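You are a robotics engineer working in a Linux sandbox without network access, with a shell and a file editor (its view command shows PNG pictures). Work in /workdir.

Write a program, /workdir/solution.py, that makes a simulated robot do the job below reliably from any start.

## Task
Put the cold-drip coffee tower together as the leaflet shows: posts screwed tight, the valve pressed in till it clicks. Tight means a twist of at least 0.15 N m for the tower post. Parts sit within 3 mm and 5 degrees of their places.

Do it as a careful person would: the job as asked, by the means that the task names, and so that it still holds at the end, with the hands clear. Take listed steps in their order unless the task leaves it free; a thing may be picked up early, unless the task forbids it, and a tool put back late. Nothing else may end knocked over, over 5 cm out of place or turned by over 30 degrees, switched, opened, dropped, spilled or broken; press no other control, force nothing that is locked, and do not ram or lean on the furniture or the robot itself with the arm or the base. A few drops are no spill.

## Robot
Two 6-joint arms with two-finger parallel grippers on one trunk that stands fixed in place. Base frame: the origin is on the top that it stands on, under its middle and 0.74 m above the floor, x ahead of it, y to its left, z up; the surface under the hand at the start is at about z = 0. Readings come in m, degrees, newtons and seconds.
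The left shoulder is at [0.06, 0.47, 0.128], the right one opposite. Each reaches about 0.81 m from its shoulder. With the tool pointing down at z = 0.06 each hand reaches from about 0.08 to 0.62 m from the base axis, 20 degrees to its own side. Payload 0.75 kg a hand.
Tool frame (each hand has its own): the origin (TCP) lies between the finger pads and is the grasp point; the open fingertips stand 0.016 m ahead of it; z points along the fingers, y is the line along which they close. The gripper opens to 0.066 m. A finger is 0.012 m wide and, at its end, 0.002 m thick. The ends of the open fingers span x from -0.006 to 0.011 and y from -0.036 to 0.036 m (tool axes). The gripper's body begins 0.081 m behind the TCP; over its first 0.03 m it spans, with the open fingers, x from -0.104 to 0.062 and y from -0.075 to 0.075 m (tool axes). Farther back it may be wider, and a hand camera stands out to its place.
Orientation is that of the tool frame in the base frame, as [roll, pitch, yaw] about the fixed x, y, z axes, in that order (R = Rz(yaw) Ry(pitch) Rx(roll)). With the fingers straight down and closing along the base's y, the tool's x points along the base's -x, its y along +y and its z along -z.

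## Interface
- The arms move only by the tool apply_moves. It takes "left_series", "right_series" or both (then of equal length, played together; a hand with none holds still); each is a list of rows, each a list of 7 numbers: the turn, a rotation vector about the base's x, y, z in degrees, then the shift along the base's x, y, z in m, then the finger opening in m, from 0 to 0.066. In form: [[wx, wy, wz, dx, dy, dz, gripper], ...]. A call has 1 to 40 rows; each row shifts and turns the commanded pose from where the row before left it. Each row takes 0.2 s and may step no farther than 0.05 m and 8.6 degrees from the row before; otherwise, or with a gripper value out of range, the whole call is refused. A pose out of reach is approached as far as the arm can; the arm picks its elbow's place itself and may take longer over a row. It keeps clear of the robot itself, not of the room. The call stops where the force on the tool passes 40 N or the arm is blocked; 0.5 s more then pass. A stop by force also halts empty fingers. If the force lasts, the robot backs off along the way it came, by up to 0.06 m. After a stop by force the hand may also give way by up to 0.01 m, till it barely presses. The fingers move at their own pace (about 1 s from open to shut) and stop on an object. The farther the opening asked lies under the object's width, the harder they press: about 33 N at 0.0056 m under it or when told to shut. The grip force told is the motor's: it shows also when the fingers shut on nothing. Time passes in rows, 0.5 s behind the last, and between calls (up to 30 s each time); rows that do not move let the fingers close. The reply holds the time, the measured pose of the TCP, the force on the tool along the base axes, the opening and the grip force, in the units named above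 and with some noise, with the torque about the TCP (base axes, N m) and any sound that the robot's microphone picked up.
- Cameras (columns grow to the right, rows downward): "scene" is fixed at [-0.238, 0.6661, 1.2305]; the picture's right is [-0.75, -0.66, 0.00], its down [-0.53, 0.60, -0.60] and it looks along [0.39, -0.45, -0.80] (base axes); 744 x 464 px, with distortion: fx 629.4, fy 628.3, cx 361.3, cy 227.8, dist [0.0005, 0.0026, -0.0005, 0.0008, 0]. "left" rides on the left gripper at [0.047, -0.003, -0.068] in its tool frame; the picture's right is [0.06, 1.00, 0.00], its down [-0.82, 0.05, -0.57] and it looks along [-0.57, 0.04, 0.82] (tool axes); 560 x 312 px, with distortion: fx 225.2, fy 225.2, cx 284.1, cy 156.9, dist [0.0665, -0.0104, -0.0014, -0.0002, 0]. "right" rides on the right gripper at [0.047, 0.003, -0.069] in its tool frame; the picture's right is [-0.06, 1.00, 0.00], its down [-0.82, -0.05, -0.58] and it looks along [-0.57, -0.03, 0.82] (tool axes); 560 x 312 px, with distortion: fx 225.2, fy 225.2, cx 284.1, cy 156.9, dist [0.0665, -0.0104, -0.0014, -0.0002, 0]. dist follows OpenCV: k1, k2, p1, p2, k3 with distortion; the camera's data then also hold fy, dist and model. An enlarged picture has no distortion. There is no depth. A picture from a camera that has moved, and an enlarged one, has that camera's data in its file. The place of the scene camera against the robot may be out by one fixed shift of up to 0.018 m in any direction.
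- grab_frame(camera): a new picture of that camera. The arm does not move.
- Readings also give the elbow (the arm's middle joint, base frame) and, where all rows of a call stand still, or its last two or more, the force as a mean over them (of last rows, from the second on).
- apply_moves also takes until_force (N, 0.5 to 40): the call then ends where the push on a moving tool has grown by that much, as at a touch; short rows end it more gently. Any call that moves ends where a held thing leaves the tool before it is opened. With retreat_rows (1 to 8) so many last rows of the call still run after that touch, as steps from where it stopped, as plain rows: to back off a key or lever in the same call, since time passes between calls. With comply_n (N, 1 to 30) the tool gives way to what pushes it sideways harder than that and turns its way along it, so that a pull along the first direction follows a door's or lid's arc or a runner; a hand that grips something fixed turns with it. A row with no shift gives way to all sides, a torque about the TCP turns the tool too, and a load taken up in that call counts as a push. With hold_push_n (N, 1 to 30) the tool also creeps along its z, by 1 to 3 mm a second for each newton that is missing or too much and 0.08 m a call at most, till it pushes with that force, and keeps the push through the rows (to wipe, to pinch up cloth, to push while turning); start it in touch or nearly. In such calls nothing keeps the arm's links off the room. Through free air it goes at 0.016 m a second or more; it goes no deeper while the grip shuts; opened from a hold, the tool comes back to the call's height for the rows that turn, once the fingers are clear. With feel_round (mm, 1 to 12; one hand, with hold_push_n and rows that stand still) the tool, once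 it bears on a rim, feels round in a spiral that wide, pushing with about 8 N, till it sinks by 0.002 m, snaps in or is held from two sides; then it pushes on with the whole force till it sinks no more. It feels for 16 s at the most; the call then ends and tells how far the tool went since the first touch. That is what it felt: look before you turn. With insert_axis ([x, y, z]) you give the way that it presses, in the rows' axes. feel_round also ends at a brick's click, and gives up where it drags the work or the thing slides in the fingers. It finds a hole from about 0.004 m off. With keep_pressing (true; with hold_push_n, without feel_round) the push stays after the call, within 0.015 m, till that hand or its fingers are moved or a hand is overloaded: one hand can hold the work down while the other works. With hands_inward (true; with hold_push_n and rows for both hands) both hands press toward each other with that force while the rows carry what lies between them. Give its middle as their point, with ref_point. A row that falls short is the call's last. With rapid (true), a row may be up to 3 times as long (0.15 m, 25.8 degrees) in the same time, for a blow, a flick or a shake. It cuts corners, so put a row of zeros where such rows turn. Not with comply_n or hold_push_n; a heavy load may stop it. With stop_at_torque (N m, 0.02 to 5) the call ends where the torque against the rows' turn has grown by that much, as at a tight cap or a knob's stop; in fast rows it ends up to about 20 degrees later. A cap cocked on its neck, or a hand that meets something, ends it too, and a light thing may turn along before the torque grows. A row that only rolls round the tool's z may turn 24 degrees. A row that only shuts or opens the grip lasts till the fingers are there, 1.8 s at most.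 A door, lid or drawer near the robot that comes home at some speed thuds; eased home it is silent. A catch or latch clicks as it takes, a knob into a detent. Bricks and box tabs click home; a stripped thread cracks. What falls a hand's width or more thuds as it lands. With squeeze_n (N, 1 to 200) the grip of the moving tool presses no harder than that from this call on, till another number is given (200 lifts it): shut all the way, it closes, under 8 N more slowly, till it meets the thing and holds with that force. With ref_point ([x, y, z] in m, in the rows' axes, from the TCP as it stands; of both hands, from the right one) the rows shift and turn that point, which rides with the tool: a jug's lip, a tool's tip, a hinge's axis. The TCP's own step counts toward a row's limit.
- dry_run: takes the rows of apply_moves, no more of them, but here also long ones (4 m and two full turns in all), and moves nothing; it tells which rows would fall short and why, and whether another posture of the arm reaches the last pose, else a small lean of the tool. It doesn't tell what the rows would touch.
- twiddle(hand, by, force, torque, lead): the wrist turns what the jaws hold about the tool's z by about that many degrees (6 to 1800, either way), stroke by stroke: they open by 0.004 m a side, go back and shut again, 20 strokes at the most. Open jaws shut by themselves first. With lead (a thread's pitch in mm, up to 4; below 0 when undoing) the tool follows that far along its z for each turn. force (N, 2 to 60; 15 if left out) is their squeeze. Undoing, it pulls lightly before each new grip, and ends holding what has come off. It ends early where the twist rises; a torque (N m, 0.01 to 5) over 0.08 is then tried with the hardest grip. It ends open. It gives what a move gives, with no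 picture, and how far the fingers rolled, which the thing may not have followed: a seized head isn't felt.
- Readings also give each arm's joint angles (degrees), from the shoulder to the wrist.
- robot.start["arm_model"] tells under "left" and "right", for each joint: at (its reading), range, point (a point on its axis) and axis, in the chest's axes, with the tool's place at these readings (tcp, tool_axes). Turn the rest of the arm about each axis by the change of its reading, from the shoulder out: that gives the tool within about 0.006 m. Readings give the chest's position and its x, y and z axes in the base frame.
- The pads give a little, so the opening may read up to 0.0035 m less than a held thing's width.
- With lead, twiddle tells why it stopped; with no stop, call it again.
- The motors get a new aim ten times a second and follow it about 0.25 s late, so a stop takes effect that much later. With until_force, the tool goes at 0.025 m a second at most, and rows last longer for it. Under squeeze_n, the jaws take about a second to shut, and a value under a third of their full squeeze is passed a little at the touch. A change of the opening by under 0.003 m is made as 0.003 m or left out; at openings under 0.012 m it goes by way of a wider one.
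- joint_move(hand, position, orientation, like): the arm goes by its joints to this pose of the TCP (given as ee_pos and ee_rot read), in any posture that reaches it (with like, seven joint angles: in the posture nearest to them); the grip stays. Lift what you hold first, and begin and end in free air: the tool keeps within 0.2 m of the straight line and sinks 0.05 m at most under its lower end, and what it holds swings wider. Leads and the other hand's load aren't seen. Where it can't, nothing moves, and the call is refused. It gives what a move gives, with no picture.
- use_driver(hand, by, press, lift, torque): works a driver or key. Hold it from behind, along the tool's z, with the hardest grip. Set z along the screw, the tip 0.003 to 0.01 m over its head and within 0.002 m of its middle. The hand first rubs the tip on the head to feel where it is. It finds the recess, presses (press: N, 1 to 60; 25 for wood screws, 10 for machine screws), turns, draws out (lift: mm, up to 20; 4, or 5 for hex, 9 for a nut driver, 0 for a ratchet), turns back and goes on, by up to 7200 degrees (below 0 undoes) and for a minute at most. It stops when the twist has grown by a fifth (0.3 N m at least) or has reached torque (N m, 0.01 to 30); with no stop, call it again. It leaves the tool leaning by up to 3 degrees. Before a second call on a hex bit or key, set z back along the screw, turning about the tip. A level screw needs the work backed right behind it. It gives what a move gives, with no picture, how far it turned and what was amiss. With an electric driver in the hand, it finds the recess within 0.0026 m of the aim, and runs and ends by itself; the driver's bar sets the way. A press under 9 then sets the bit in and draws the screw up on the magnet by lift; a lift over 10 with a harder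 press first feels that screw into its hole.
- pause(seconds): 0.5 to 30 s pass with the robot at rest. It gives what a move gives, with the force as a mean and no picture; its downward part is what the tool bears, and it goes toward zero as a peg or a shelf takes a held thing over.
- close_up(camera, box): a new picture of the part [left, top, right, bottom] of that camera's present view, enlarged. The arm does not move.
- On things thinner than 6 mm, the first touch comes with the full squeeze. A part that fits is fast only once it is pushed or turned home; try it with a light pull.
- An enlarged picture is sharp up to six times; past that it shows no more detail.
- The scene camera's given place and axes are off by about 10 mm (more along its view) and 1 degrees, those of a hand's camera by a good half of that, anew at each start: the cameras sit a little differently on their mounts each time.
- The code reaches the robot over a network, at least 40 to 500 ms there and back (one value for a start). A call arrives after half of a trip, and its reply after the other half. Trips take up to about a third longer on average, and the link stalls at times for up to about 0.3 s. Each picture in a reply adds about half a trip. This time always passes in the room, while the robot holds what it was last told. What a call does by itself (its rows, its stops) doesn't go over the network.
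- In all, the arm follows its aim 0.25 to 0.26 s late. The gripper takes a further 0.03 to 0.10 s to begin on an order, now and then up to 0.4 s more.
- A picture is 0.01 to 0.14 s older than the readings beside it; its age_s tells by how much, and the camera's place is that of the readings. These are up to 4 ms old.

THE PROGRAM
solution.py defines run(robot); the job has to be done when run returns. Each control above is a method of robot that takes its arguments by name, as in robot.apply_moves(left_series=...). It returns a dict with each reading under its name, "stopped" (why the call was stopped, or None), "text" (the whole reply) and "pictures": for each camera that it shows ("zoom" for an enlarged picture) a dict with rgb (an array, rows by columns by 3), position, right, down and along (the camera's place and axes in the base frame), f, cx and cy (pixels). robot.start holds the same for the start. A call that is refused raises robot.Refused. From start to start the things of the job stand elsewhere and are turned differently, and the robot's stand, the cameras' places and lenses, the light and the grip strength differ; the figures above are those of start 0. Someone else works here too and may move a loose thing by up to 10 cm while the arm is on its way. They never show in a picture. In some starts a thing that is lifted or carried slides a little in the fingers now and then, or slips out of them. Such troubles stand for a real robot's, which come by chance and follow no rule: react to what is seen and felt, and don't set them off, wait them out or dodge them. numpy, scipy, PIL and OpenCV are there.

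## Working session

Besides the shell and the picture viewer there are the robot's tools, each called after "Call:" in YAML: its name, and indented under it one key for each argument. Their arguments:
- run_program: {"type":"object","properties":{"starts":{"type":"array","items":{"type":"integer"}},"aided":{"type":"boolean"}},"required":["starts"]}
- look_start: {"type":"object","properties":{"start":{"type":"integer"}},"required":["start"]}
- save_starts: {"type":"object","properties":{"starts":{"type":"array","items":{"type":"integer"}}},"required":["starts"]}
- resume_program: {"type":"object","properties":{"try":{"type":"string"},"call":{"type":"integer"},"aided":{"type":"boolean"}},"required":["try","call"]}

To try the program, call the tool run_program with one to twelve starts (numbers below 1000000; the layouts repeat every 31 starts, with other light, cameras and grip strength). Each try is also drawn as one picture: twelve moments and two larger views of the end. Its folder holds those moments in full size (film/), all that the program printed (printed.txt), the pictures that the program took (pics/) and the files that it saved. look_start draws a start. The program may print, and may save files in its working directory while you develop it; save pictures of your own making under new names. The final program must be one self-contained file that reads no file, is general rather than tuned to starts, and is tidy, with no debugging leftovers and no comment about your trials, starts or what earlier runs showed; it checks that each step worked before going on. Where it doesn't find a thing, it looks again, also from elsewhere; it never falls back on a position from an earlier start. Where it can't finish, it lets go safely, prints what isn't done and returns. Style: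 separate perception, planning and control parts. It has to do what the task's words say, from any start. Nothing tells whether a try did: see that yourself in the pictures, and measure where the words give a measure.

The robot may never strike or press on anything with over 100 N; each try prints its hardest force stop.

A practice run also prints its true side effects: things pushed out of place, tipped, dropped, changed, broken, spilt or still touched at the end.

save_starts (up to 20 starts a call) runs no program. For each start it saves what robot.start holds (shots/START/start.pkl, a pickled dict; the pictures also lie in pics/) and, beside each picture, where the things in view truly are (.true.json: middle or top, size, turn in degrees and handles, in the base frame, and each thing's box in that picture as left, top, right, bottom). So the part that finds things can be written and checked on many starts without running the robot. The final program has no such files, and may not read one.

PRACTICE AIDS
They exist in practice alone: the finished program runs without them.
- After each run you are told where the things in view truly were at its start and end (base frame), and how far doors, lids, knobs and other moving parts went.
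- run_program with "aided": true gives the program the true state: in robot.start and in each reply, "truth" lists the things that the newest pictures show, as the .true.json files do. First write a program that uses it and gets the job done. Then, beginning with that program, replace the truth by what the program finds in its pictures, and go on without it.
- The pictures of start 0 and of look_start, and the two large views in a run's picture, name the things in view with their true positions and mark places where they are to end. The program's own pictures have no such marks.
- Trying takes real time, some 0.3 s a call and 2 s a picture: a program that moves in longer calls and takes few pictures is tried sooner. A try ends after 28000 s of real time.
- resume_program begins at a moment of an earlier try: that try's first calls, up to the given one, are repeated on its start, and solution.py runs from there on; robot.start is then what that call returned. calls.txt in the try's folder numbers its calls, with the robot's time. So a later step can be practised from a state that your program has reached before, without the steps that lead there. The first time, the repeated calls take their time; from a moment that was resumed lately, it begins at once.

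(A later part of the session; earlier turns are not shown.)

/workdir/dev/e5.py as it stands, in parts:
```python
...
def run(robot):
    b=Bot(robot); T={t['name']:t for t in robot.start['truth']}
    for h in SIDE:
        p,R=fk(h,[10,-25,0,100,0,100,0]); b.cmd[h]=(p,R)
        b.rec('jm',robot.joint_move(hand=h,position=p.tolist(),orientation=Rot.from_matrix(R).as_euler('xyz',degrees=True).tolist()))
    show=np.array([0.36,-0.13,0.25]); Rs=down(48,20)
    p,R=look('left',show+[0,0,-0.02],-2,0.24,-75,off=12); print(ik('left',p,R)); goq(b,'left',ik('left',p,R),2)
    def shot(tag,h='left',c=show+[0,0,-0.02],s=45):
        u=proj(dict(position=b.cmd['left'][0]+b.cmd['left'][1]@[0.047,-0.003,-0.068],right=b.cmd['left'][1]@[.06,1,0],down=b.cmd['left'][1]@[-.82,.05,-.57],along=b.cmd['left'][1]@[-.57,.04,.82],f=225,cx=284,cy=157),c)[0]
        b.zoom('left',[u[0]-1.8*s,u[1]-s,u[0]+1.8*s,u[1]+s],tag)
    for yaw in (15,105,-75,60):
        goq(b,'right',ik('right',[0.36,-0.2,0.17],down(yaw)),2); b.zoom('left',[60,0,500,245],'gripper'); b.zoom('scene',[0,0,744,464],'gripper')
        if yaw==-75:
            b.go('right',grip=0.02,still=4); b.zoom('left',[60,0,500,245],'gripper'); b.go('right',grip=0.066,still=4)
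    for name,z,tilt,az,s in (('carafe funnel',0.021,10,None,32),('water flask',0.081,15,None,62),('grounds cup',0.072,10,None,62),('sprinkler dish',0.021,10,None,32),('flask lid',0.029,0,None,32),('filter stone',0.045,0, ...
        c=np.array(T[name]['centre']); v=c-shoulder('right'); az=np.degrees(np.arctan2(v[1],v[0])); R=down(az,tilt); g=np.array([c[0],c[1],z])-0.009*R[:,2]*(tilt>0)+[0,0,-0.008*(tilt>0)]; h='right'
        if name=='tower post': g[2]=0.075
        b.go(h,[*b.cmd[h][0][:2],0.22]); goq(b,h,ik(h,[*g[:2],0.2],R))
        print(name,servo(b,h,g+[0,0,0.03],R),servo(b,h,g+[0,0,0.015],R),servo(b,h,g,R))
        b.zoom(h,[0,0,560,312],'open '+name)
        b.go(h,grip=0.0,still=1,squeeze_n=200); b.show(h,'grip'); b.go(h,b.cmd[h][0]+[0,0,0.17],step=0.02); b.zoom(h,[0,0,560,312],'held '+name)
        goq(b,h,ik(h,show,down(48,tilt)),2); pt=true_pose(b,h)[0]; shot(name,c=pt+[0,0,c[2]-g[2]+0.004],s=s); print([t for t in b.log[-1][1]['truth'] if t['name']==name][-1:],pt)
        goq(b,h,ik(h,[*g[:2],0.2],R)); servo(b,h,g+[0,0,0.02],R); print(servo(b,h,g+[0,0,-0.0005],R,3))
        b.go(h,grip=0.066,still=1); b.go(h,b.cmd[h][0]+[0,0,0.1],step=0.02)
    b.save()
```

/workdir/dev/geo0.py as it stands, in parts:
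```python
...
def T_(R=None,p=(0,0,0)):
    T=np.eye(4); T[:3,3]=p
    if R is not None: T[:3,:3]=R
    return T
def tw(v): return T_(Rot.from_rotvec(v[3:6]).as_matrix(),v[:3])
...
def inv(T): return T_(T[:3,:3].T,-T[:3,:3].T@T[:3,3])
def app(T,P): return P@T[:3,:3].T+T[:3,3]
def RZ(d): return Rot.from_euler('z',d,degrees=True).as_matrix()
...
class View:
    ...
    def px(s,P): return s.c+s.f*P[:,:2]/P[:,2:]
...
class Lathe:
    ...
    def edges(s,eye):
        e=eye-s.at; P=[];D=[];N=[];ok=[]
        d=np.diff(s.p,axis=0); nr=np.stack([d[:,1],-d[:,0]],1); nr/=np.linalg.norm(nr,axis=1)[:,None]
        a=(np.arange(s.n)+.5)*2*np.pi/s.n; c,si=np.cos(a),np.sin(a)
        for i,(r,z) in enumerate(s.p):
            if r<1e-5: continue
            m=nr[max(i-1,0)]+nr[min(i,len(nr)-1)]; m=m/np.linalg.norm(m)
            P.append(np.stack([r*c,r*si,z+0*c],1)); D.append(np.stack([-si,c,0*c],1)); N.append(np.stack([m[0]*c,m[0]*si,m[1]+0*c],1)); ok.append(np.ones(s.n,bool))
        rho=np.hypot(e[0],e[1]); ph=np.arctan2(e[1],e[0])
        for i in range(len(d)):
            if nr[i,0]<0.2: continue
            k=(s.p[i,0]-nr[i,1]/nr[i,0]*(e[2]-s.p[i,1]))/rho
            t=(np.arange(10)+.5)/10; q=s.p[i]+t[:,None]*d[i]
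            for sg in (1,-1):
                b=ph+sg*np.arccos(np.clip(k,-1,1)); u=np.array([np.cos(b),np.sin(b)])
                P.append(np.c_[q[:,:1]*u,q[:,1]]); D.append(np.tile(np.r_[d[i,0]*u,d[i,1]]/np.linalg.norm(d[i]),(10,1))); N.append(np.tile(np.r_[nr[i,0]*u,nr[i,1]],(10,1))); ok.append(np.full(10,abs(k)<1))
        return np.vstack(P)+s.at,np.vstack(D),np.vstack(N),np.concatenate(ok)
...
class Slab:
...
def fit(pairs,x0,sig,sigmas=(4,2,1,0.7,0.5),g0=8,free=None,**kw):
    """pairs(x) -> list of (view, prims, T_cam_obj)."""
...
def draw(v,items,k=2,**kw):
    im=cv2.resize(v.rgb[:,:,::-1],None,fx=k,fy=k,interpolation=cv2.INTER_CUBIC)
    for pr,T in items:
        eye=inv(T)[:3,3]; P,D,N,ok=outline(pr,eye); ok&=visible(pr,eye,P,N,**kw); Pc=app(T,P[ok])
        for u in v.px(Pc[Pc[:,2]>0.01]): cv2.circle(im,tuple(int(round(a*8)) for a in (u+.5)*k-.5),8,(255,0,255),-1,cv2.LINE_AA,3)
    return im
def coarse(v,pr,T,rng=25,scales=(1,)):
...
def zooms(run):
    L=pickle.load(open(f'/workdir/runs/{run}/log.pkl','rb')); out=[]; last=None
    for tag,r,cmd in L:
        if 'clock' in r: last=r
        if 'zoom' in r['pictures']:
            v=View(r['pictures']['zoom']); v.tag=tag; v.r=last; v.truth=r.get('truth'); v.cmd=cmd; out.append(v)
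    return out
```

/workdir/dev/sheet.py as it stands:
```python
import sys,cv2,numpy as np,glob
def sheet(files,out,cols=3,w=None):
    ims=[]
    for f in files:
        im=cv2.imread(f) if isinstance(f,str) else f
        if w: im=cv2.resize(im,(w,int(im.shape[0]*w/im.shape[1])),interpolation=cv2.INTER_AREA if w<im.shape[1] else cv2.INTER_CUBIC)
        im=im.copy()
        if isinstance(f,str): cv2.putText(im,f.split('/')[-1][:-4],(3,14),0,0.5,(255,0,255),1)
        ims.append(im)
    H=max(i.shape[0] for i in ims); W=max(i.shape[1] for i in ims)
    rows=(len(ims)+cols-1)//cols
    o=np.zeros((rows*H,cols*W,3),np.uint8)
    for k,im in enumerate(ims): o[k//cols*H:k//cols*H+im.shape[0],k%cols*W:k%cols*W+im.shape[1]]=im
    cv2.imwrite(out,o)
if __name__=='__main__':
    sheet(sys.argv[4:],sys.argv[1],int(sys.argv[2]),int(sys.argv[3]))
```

View /workdir/tmp/a.png

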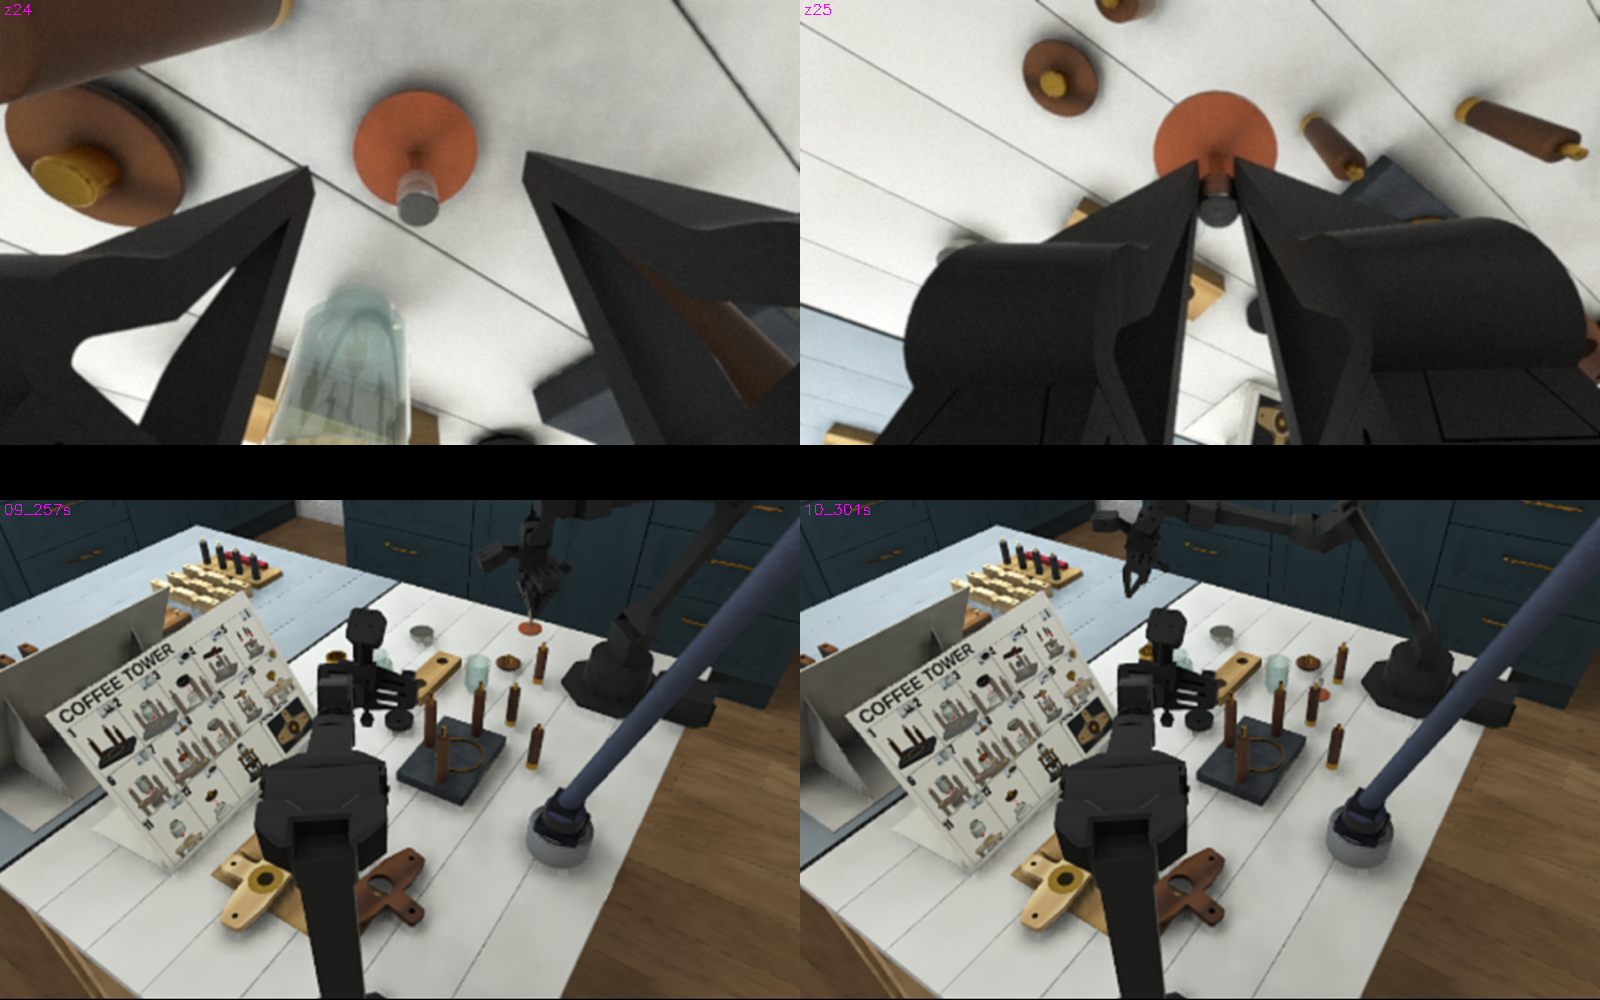

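```bash
cd /workdir && cat > tmp/l.py <<'E'
import cv2,numpy as np
def crop(n,box,k):
    im=cv2.imread(f'tmp/z{n:02d}.png')[box[1]:box[3],box[0]:box[2]]
    im=(255*(im/255.)**0.7).astype(np.uint8)
    return cv2.resize(im[::-1,::-1],None,fx=k,fy=k,interpolation=cv2.INTER_CUBIC)
a=crop(14,(190,60,410,310),3.6); b=crop(17,(190,60,410,310),3.6)
cv2.imwrite('tmp/a.png',np.hstack([a,b]))
c=[crop(11,(170,140,470,300),2.6),crop(20,(170,150,470,310),2.6),crop(23,(160,145,460,305),2.6),crop(27,(0,0,300,160),2.6)]
cv2.imwrite('tmp/b.png',np.vstack([np.hstack(c[:2]),np.hstack(c[2:])]))
E
python3 tmp/l.py
```

```text
(no output)
```

View /workdir/tmp/a.png

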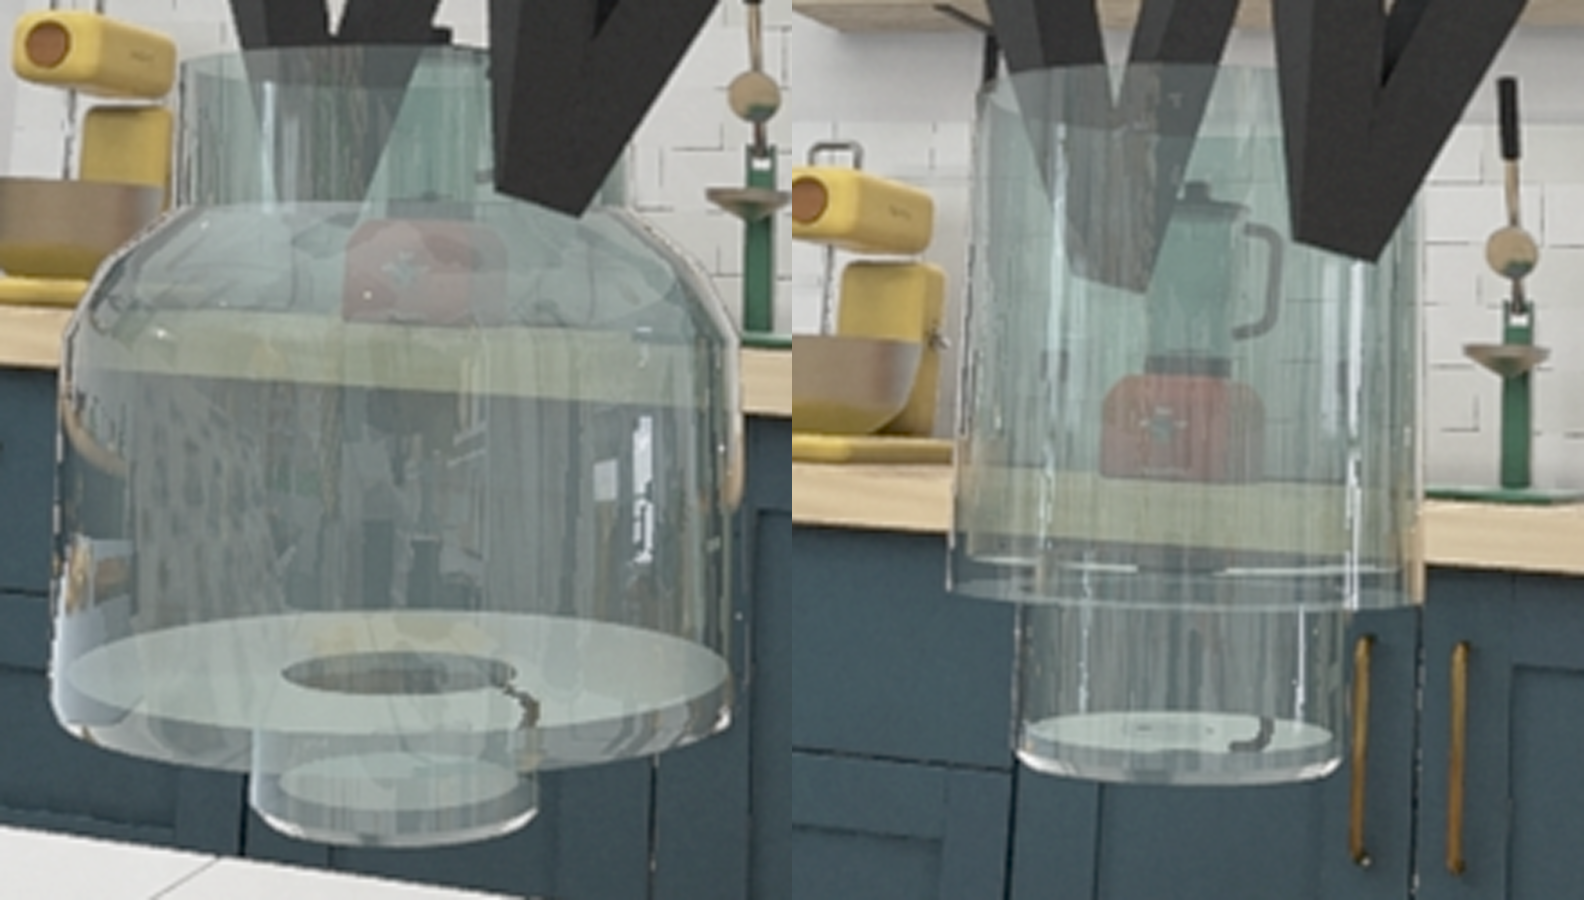

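View /workdir/tmp/b.png

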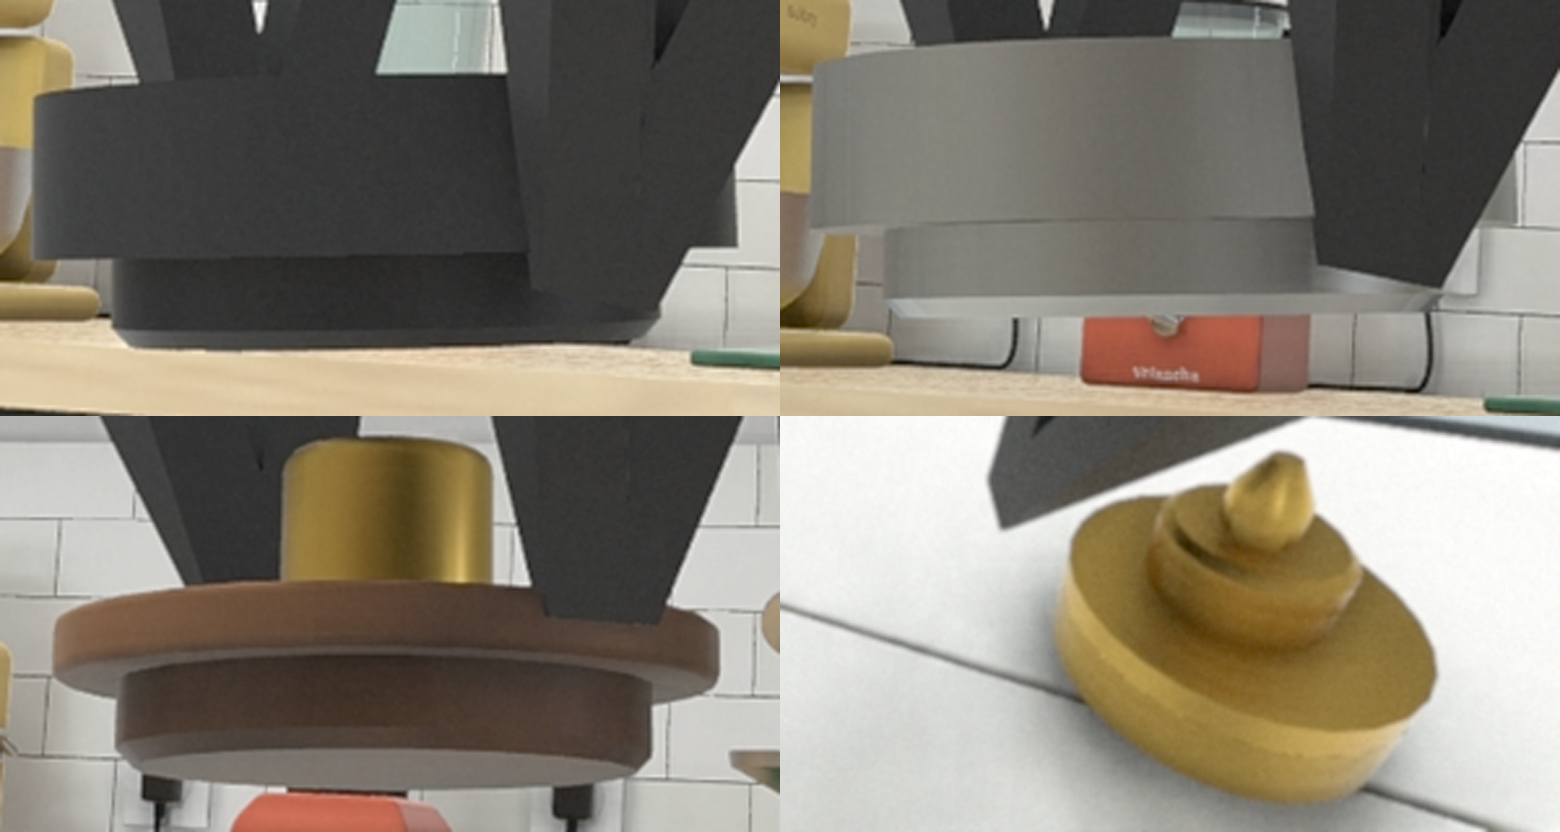

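```bash
cd /workdir && cat > tmp/l.py <<'E'
import sys; sys.path.insert(0,'/workdir/dev')
from geo0 import *
Z=zooms('005_start0')
for i,v in enumerate(Z):
    print(i,v.tag,round(v.f),end='; '); cv2.imwrite(f'/workdir/tmp/y{i:02d}.png',v.rgb[::-1,::-1,::-1])
E
python3 tmp/l.py; python3 dev/sheet.py tmp/a.png 5 380 tmp/y*.png
```

```text
0 pale tower shelf 294; 1 pale tower shelf 294; 2 dark tower shelf 293; 3 dark tower shelf 293; 4 carafe funnel 524; 5 carafe funnel 685; 6 coffee carafe 412; 7 coffee carafe 461; 8 coffee carafe 460; 9 drip valve 648; 10 drip valve 722; 11 coffee tower base 274; 12 coffee tower base 294; 13 coffee tower base 299; 14 grounds cup 469; 15 grounds cup 569; 16 grounds cup 606; 17 sprinkler dish 523; 18 sprinkler dish 617; 19 flask lid 524; 20 flask lid 689; 21 water flask 417; 22 filter stone 657; 23 filter stone 658; 24 coffee tower base 274; 25 coffee tower base 273; 
```

View /workdir/tmp/a.png

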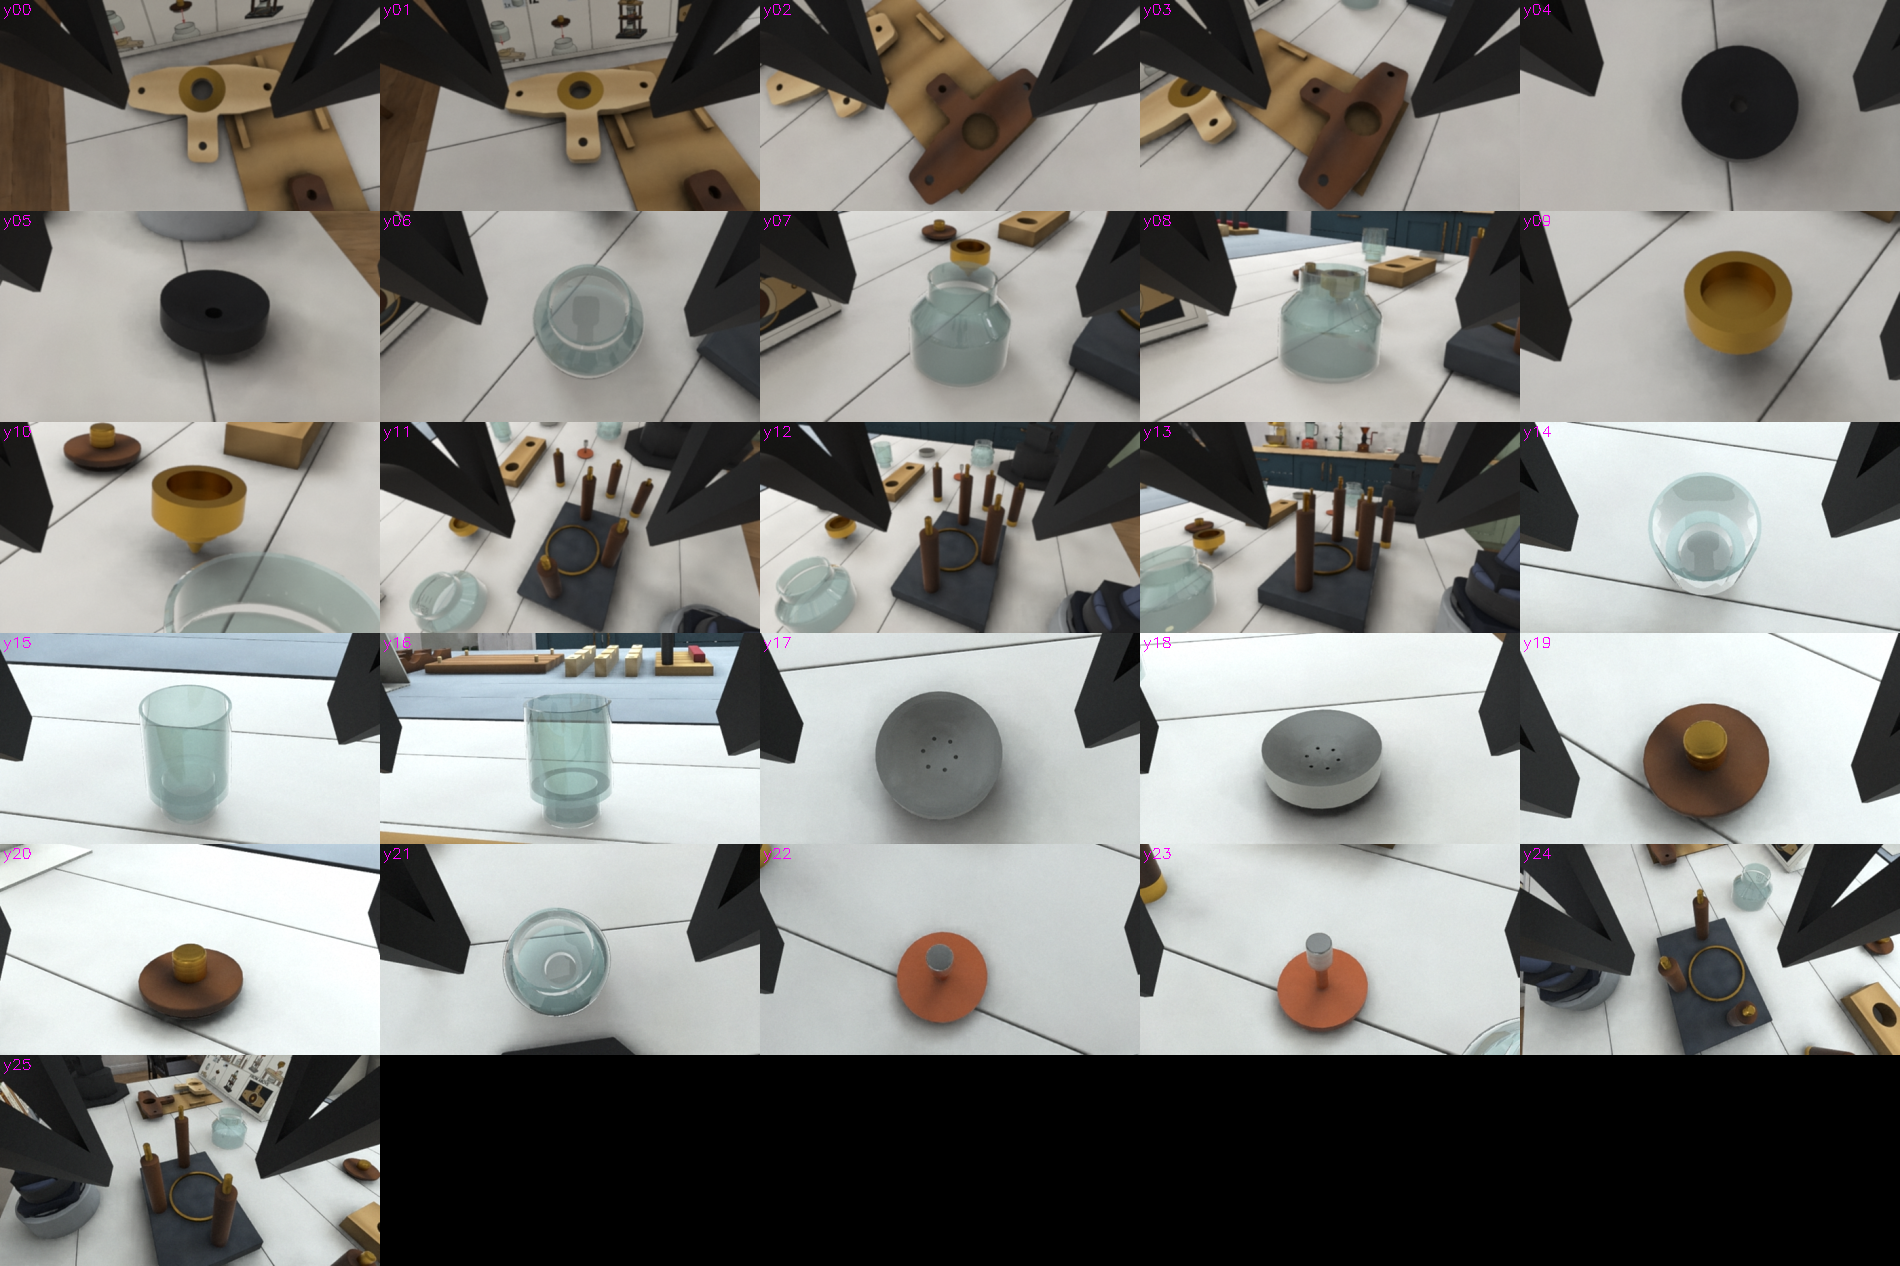

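```bash
cd /workdir && cat > tmp/dims.py <<'E'
import sys; sys.path.insert(0,'/workdir/dev')
from geo0 import *
import functools
A=zooms('005_start0'); B=zooms('009_start14')
def shelf(d,hole):
    L,w,yb,ym,xm,tw_,ty,rh,rc,rd=d
    poly=[(-L,-w),(-xm,-yb),(xm,-yb),(L,-w),(L,w),(xm,ym),(tw_,ym),(tw_,ty),(-tw_,ty),(-tw_,ym),(-xm,ym),(-L,w)]
    return [Slab(poly,0,12,[(72,0,rh),(-72,0,rh),(0,62,rh),(0,0,rc)],n=[8,8,8,3,8,1,8,3,8,1,8,3])]+([Lathe([(rd,12.01),(rd-.01,12.02)],clear=True)] if hole else [])
M={
'carafe funnel':(20,[22.7,7,1.5,5,10],lambda d:[Lathe([(0,0),(d[0]-d[2],0),(d[0],d[2]),(d[0],d[1]),(29,d[1]),(29,20),(d[3],d[4]),(d[3],1)])],[A[4],A[5],B[11]]),
'sprinkler dish':(20,[22.7,7,1.5],lambda d:[Lathe([(0,0),(d[0]-d[2],0),(d[0],d[2]),(d[0],d[1]),(29,d[1]),(29,20),(0,12)])],[A[17],A[18],B[20]]),
'flask lid':(27,[22.5,8,14,9,1.5,1],lambda d:[Lathe([(0,0),(d[0]-d[4],0),(d[0],d[4]),(d[0],d[1]),(28,d[1]),(28,d[2]),(d[3],d[2]),(d[3],27-d[5]),(d[3]-d[5],27),(0,27)])],[A[19],A[20],B[23]]),
'filter stone':(43,[5,2.5,29,6],lambda d:[Lathe([(0,0),(23,0),(23,d[0]),(d[1],d[0]),(d[1],d[2]),(d[3],d[2]),(d[3],43),(0,43)])],[A[22],A[23],B[26]]),
'drip valve':(40,[2,4.5,7,12,12,24,17,29],lambda d:[Lathe([(0,0),(d[0],0),(d[1],d[2]),(d[1],d[3]),(d[4],d[3]),(d[4],d[5]),(24,d[5]),(24,40),(d[6],40),(d[6],d[7]),(0,d[7])])],[A[9],A[10]]),
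'grounds cup':(74,[18.3,19,24.5,22,16],lambda d:[Lathe([(0,0),(d[0]-1.5,0),(d[0],1.5),(d[0],d[1]),(27,d[1]),(27,74),(d[2],74),(d[2],d[3]),(d[4],d[3]),(d[4],3),(0,3)],clear=True)],[A[14],A[15],A[16],B[17]]),
'water flask':(80,[16,10,50,26,64,35,55,23.5],lambda d:[Lathe([(0,0),(d[0]-1.5,0),(d[0],1.5),(d[0],d[1]),(38,d[1]),(38,d[2]),(d[5],d[6]),(d[3],d[4]),(d[3],80),(d[7],80),(d[7],d[4])],clear=True)],[A[21],B[14]]),
'coffee carafe':(72,[36,26,56,23.5,38,43],lambda d:[Lathe([(0,0),(41,0),(41,d[0]),(d[4],d[5]),(d[1],d[2]),(d[1],72),(d[3],72),(d[3],d[2])],clear=True)],[A[6],A[7],A[8]]),
'tower post':(100,[12,88,4],lambda d:[Lathe([(0,0),(11,0),(11,d[0]),(11,d[1]),(d[2],d[1]),(d[2],99),(d[2]-1,100),(0,100)])],[B[30],B[31]]),
'pale tower shelf':(12,[88,17,28,28,25,16,78,5,12,23.5],lambda d:shelf(d,1),[A[0],A[1]]),
'dark tower shelf':(12,[88,17,28,28,25,16,78,5,19,23.5],lambda d:shelf(d,0),[A[2],A[3]]),
}
for name in sys.argv[1:]:
    H,d0,mk,V=M[name]; T0=[]; mkc=functools.lru_cache(64)(lambda d:mk(d))
    for v in V:
        c=[t for t in v.truth if t['name']==name]; t=min(c,key=lambda t:np.linalg.norm(v.px(app(inv(v.T),np.array([t['centre']])))-[280,156]))
        T=T_(RZ(t['yaw']),t['centre'])@T_(None,[0,-0.025 if 'shelf' in name else 0,-H/2000]); T=inv(v.T)@T
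        T0.append(coarse(v,mk(d0),T,60,(0.94,0.97,1,1.03,1.06)))
    n=len(d0); x=np.r_[d0,np.zeros(6*len(V))]
    sp=[.01,.01,.01,.06,.06,0.05 if 'shelf' in name else 0]
    pairs=lambda x:[(v,mkc(tuple(x[:n])),T@tw(x[n+6*i:n+6*i+6])) for i,(v,T) in enumerate(zip(V,T0))]
    x,sd,q=fit(pairs,x,np.r_[[0]*n,sp*len(V)],(6,4,3,2))
    x,sd,q=fit(pairs,x,np.r_[[2]*n,sp*len(V)],(3,2,2,1.5,1,1,.7,.7))
    print(name,np.round(x[:n],2),np.round(sd[:n],2),np.round(q,2))
    for i,(v,pr,T) in enumerate(pairs(x)):
        im=draw(v,[(pr,T)],2); u=v.px(app(T,np.array([[0,0,H/2000]])))[0]*2; w=520 if 'shelf' in name else 300; x0=int(np.clip(u[0]-w,0,1120-2*w))
        cv2.imwrite(f'/workdir/tmp/d_{name.replace(" ","_")}{i}.png',im[::-1,x0:x0+2*w][:,::-1])
E
python3 tmp/dims.py 'carafe funnel' 'sprinkler dish' 'flask lid' 'filter stone' 'drip valve' 'grounds cup' 'water flask' 'coffee carafe' 'tower post' 'pale tower shelf' 'dark tower shelf'; python3 dev/sheet.py tmp/a.png 4 480 tmp/d_drip* tmp/d_gro* tmp/d_wat* tmp/d_coff* tmp/d_tower* tmp/d_filter*;  python3 dev/sheet.py tmp/b.png 2 900 tmp/d_pale* tmp/d_dark*
```

```text
Traceback (most recent call last):
  File "/workdir/tmp/dims.py", line 32, in <module>
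    x,sd,q=fit(pairs,x,np.r_[[2]*n,sp*len(V)],(3,2,2,1.5,1,1,.7,.7))
           ~~~^^^^^^^^^^^^^^^^^^^^^^^^^^^^^^^^^^^^^^^^^^^^^^^^^^^^^^
  File "/workdir/dev/geo0.py", line 108, in fit
    ok,u,n=data[k][:3]; P=outline(pr,inv(T)[:3,3])[0][ok]; J[k][:,j]=np.sum((v.px(app(T,P))-u)*n,1)/h
                          ~~~~~~~~~~~~~~~~~~~~~~~~~~~^^^^
IndexError: boolean index did not match indexed array along axis 0; size of axis is 396 but size of corresponding boolean axis is 376
[ WARN:0@0.012] global loadsave.cpp:275 findDecoder imread_('tmp/d_drip*'): can't open/read file: check file path/integrity
Traceback (most recent call last):
  File "/workdir/dev/sheet.py", line 16, in <module>
    sheet(sys.argv[4:],sys.argv[1],int(sys.argv[2]),int(sys.argv[3]))
    ~~~~~^^^^^^^^^^^^^^^^^^^^^^^^^^^^^^^^^^^^^^^^^^^^^^^^^^^^^^^^^^^^
  File "/workdir/dev/sheet.py", line 6, in sheet
    if w: im=cv2.resize(im,(w,int(im.shape[0]*w/im.shape[1])),interpolation=cv2.INTER_AREA if w<im.shape[1] else cv2.INTER_CUBIC)
                                  ^^^^^^^^
AttributeError: 'NoneType' object has no attribute 'shape'
[ WARN:0@0.012] global loadsave.cpp:275 findDecoder imread_('tmp/d_pale*'): can't open/read file: check file path/integrity
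Traceback (most recent call last):
  File "/workdir/dev/sheet.py", line 16, in <module>
    sheet(sys.argv[4:],sys.argv[1],int(sys.argv[2]),int(sys.argv[3]))
    ~~~~~^^^^^^^^^^^^^^^^^^^^^^^^^^^^^^^^^^^^^^^^^^^^^^^^^^^^^^^^^^^^
  File "/workdir/dev/sheet.py", line 6, in sheet
    if w: im=cv2.resize(im,(w,int(im.shape[0]*w/im.shape[1])),interpolation=cv2.INTER_AREA if w<im.shape[1] else cv2.INTER_CUBIC)
                                  ^^^^^^^^
AttributeError: 'NoneType' object has no attribute 'shape'
```

View /workdir/tmp/a.png

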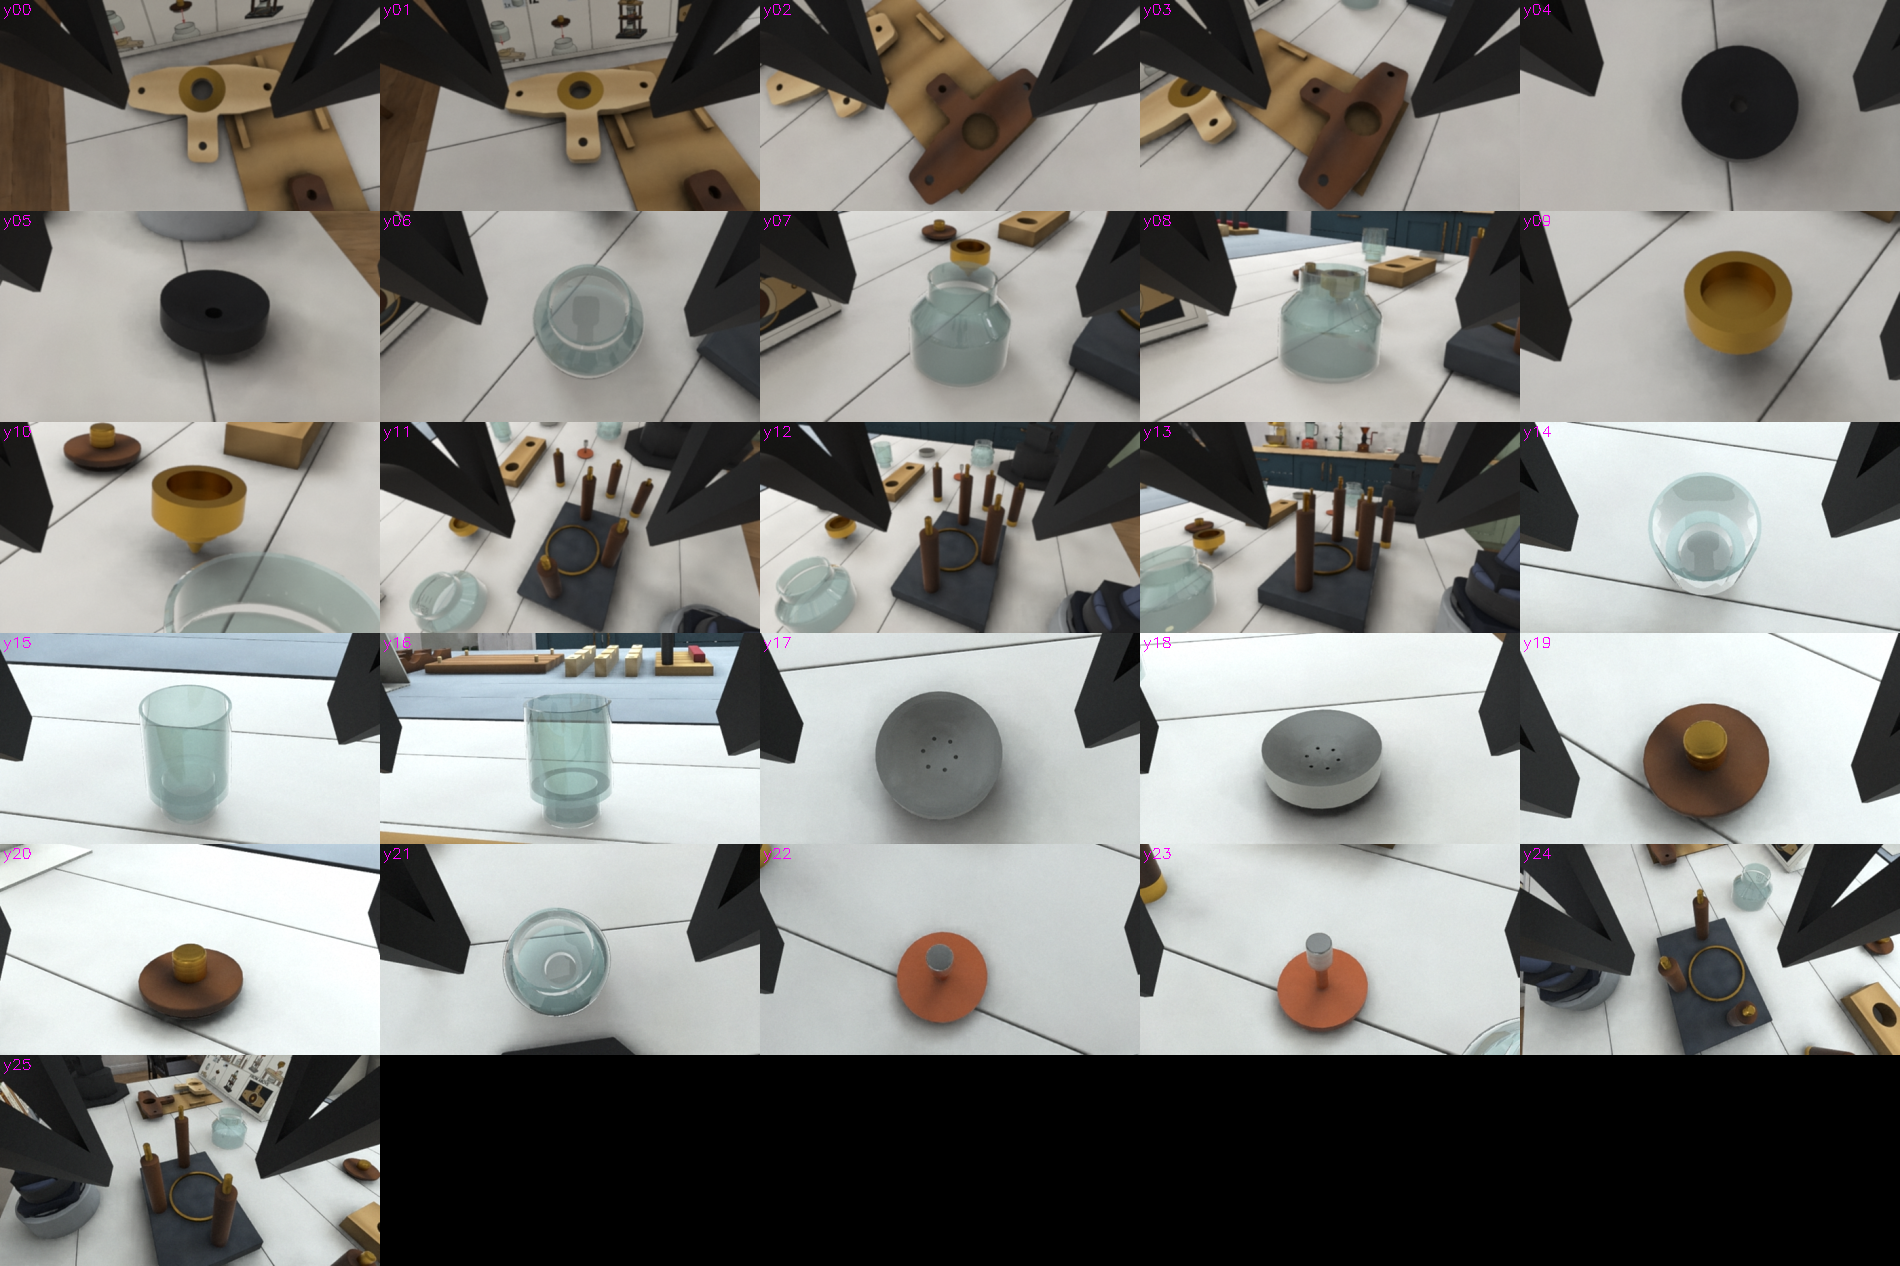

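View /workdir/tmp/b.png

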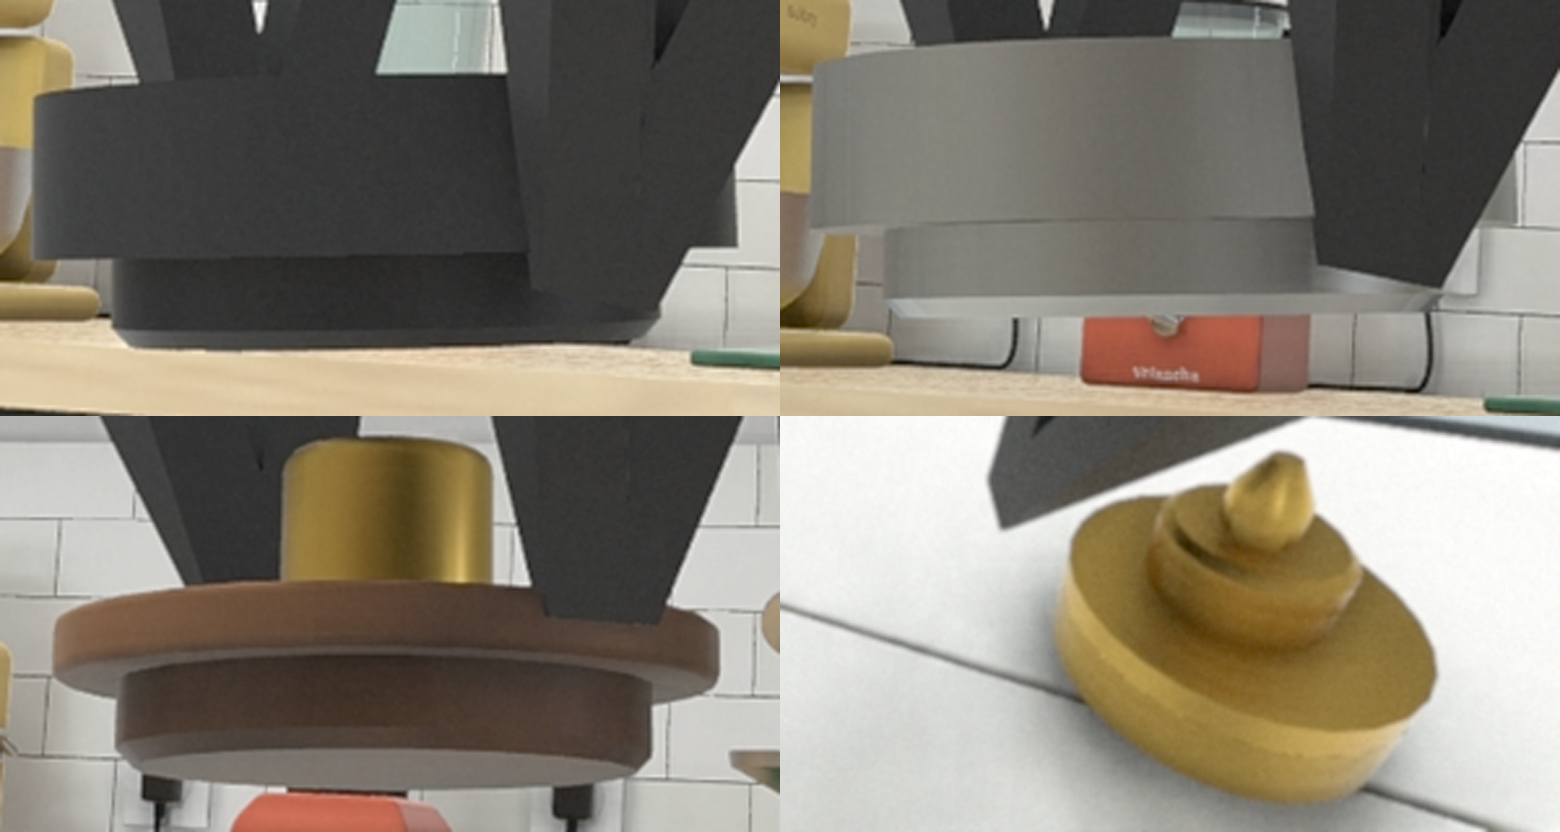

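```bash
cd /workdir && sed -i 's/            if nr\[i,0\]<0.2: continue/            if abs(nr[i,0])<1e-9: nr[i,0]=1e-9/; s/ok.append(np.full(10,abs(k)<1))/ok.append(np.full(10,abs(k)<1 and nr[i,0]>0.2))/' dev/geo0.py && python3 tmp/dims.py 'carafe funnel' 'sprinkler dish' 'flask lid' 'filter stone' 'drip valve' 'grounds cup' 'water flask' 'coffee carafe' 'tower post' 'pale tower shelf' 'dark tower shelf' && python3 dev/sheet.py tmp/a.png 5 380 tmp/d_drip* tmp/d_gro* tmp/d_wat* tmp/d_coff* tmp/d_tower* tmp/d_filter*[12].png && python3 dev/sheet.py tmp/b.png 2 800 tmp/d_pale* tmp/d_dark*
```

```text
carafe funnel [2.221e+01 5.020e+00 1.000e-02 4.560e+00 1.283e+01] [0.15 0.04 0.04 0.07 0.16] [0.44 0.37]
sprinkler dish [2.311e+01 6.500e+00 1.000e-02] [0.05 0.03 0.03] [0.63 0.36]
flask lid [ 2.288e+01  6.910e+00  1.192e+01  8.880e+00 -4.200e-01  1.000e-02] [0.05 0.05 0.06 0.02 0.07 0.03] [0.56 0.44]
filter stone [ 4.86  2.94 28.25  5.81] [0.12 0.04 0.07 0.02] [0.56 0.39]
drip valve [ 2.11  6.51  9.2  13.27 12.51 23.86 16.76 28.85] [0.1  0.32 0.3  0.29 0.3  0.1  0.04 0.15] [0.63 0.22]
grounds cup [19.1  17.97 24.99 21.57 16.99] [0.03 0.04 0.03 0.03 0.03] [0.52 0.41]
water flask [15.83 11.26 51.78 26.73 63.88 37.15 51.8  24.73] [0.04 0.06 0.07 0.04 0.05 0.07 0.07 0.05] [0.5  0.49]
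coffee carafe [35.02 26.45 53.23 26.53 40.95 34.99] [0.1  0.04 0.07 0.05 0.06 0.1 ] [0.5  0.52]Traceback (most recent call last):
  File "/workdir/tmp/dims.py", line 25, in <module>
    c=[t for t in v.truth if t['name']==name]; t=min(c,key=lambda t:np.linalg.norm(v.px(app(inv(v.T),np.array([t['centre']])))-[280,156]))
                                                 ~~~^^^^^^^^^^^^^^^^^^^^^^^^^^^^^^^^^^^^^^^^^^^^^^^^^^^^^^^^^^^^^^^^^^^^^^^^^^^^^^^^^^^^^^
ValueError: min() iterable argument is empty
```

```bash
cd /workdir && sed -i 's/^for name in sys.argv/np.set_printoptions(suppress=True)\nfor name in sys.argv/' tmp/dims.py && python3 tmp/dims.py 'pale tower shelf' 'dark tower shelf' && python3 dev/sheet.py tmp/a.png 5 380 tmp/d_drip* tmp/d_gro* tmp/d_wat* tmp/d_coff* tmp/d_filter*[12].png tmp/d_flask*[12].png && python3 dev/sheet.py tmp/b.png 2 800 tmp/d_pale* tmp/d_dark* && python3 -c "
import cv2,numpy as np
a=cv2.imread('tmp/a.png');b=cv2.imread('tmp/b.png');b=np.pad(b,((0,0),(0,a.shape[1]-b.shape[1]),(0,0)));cv2.imwrite('tmp/a.png',np.vstack([a,b]))"
```

```text
pale tower shelf [86.45 18.6  27.93 28.21 34.28 16.06 80.63  4.49 12.82 26.86] [0.32 0.18 0.19 0.19 1.12 0.1  0.23 0.05 0.1  0.06] [0.72 0.26]
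dark tower shelf [87.65 17.93 28.04 28.35 35.09 15.86 77.44  4.75 20.05 23.5 ] [0.18 0.17 0.15 0.27 1.03 0.13 0.33 0.05 0.11 2.  ] [0.57 0.34]
```

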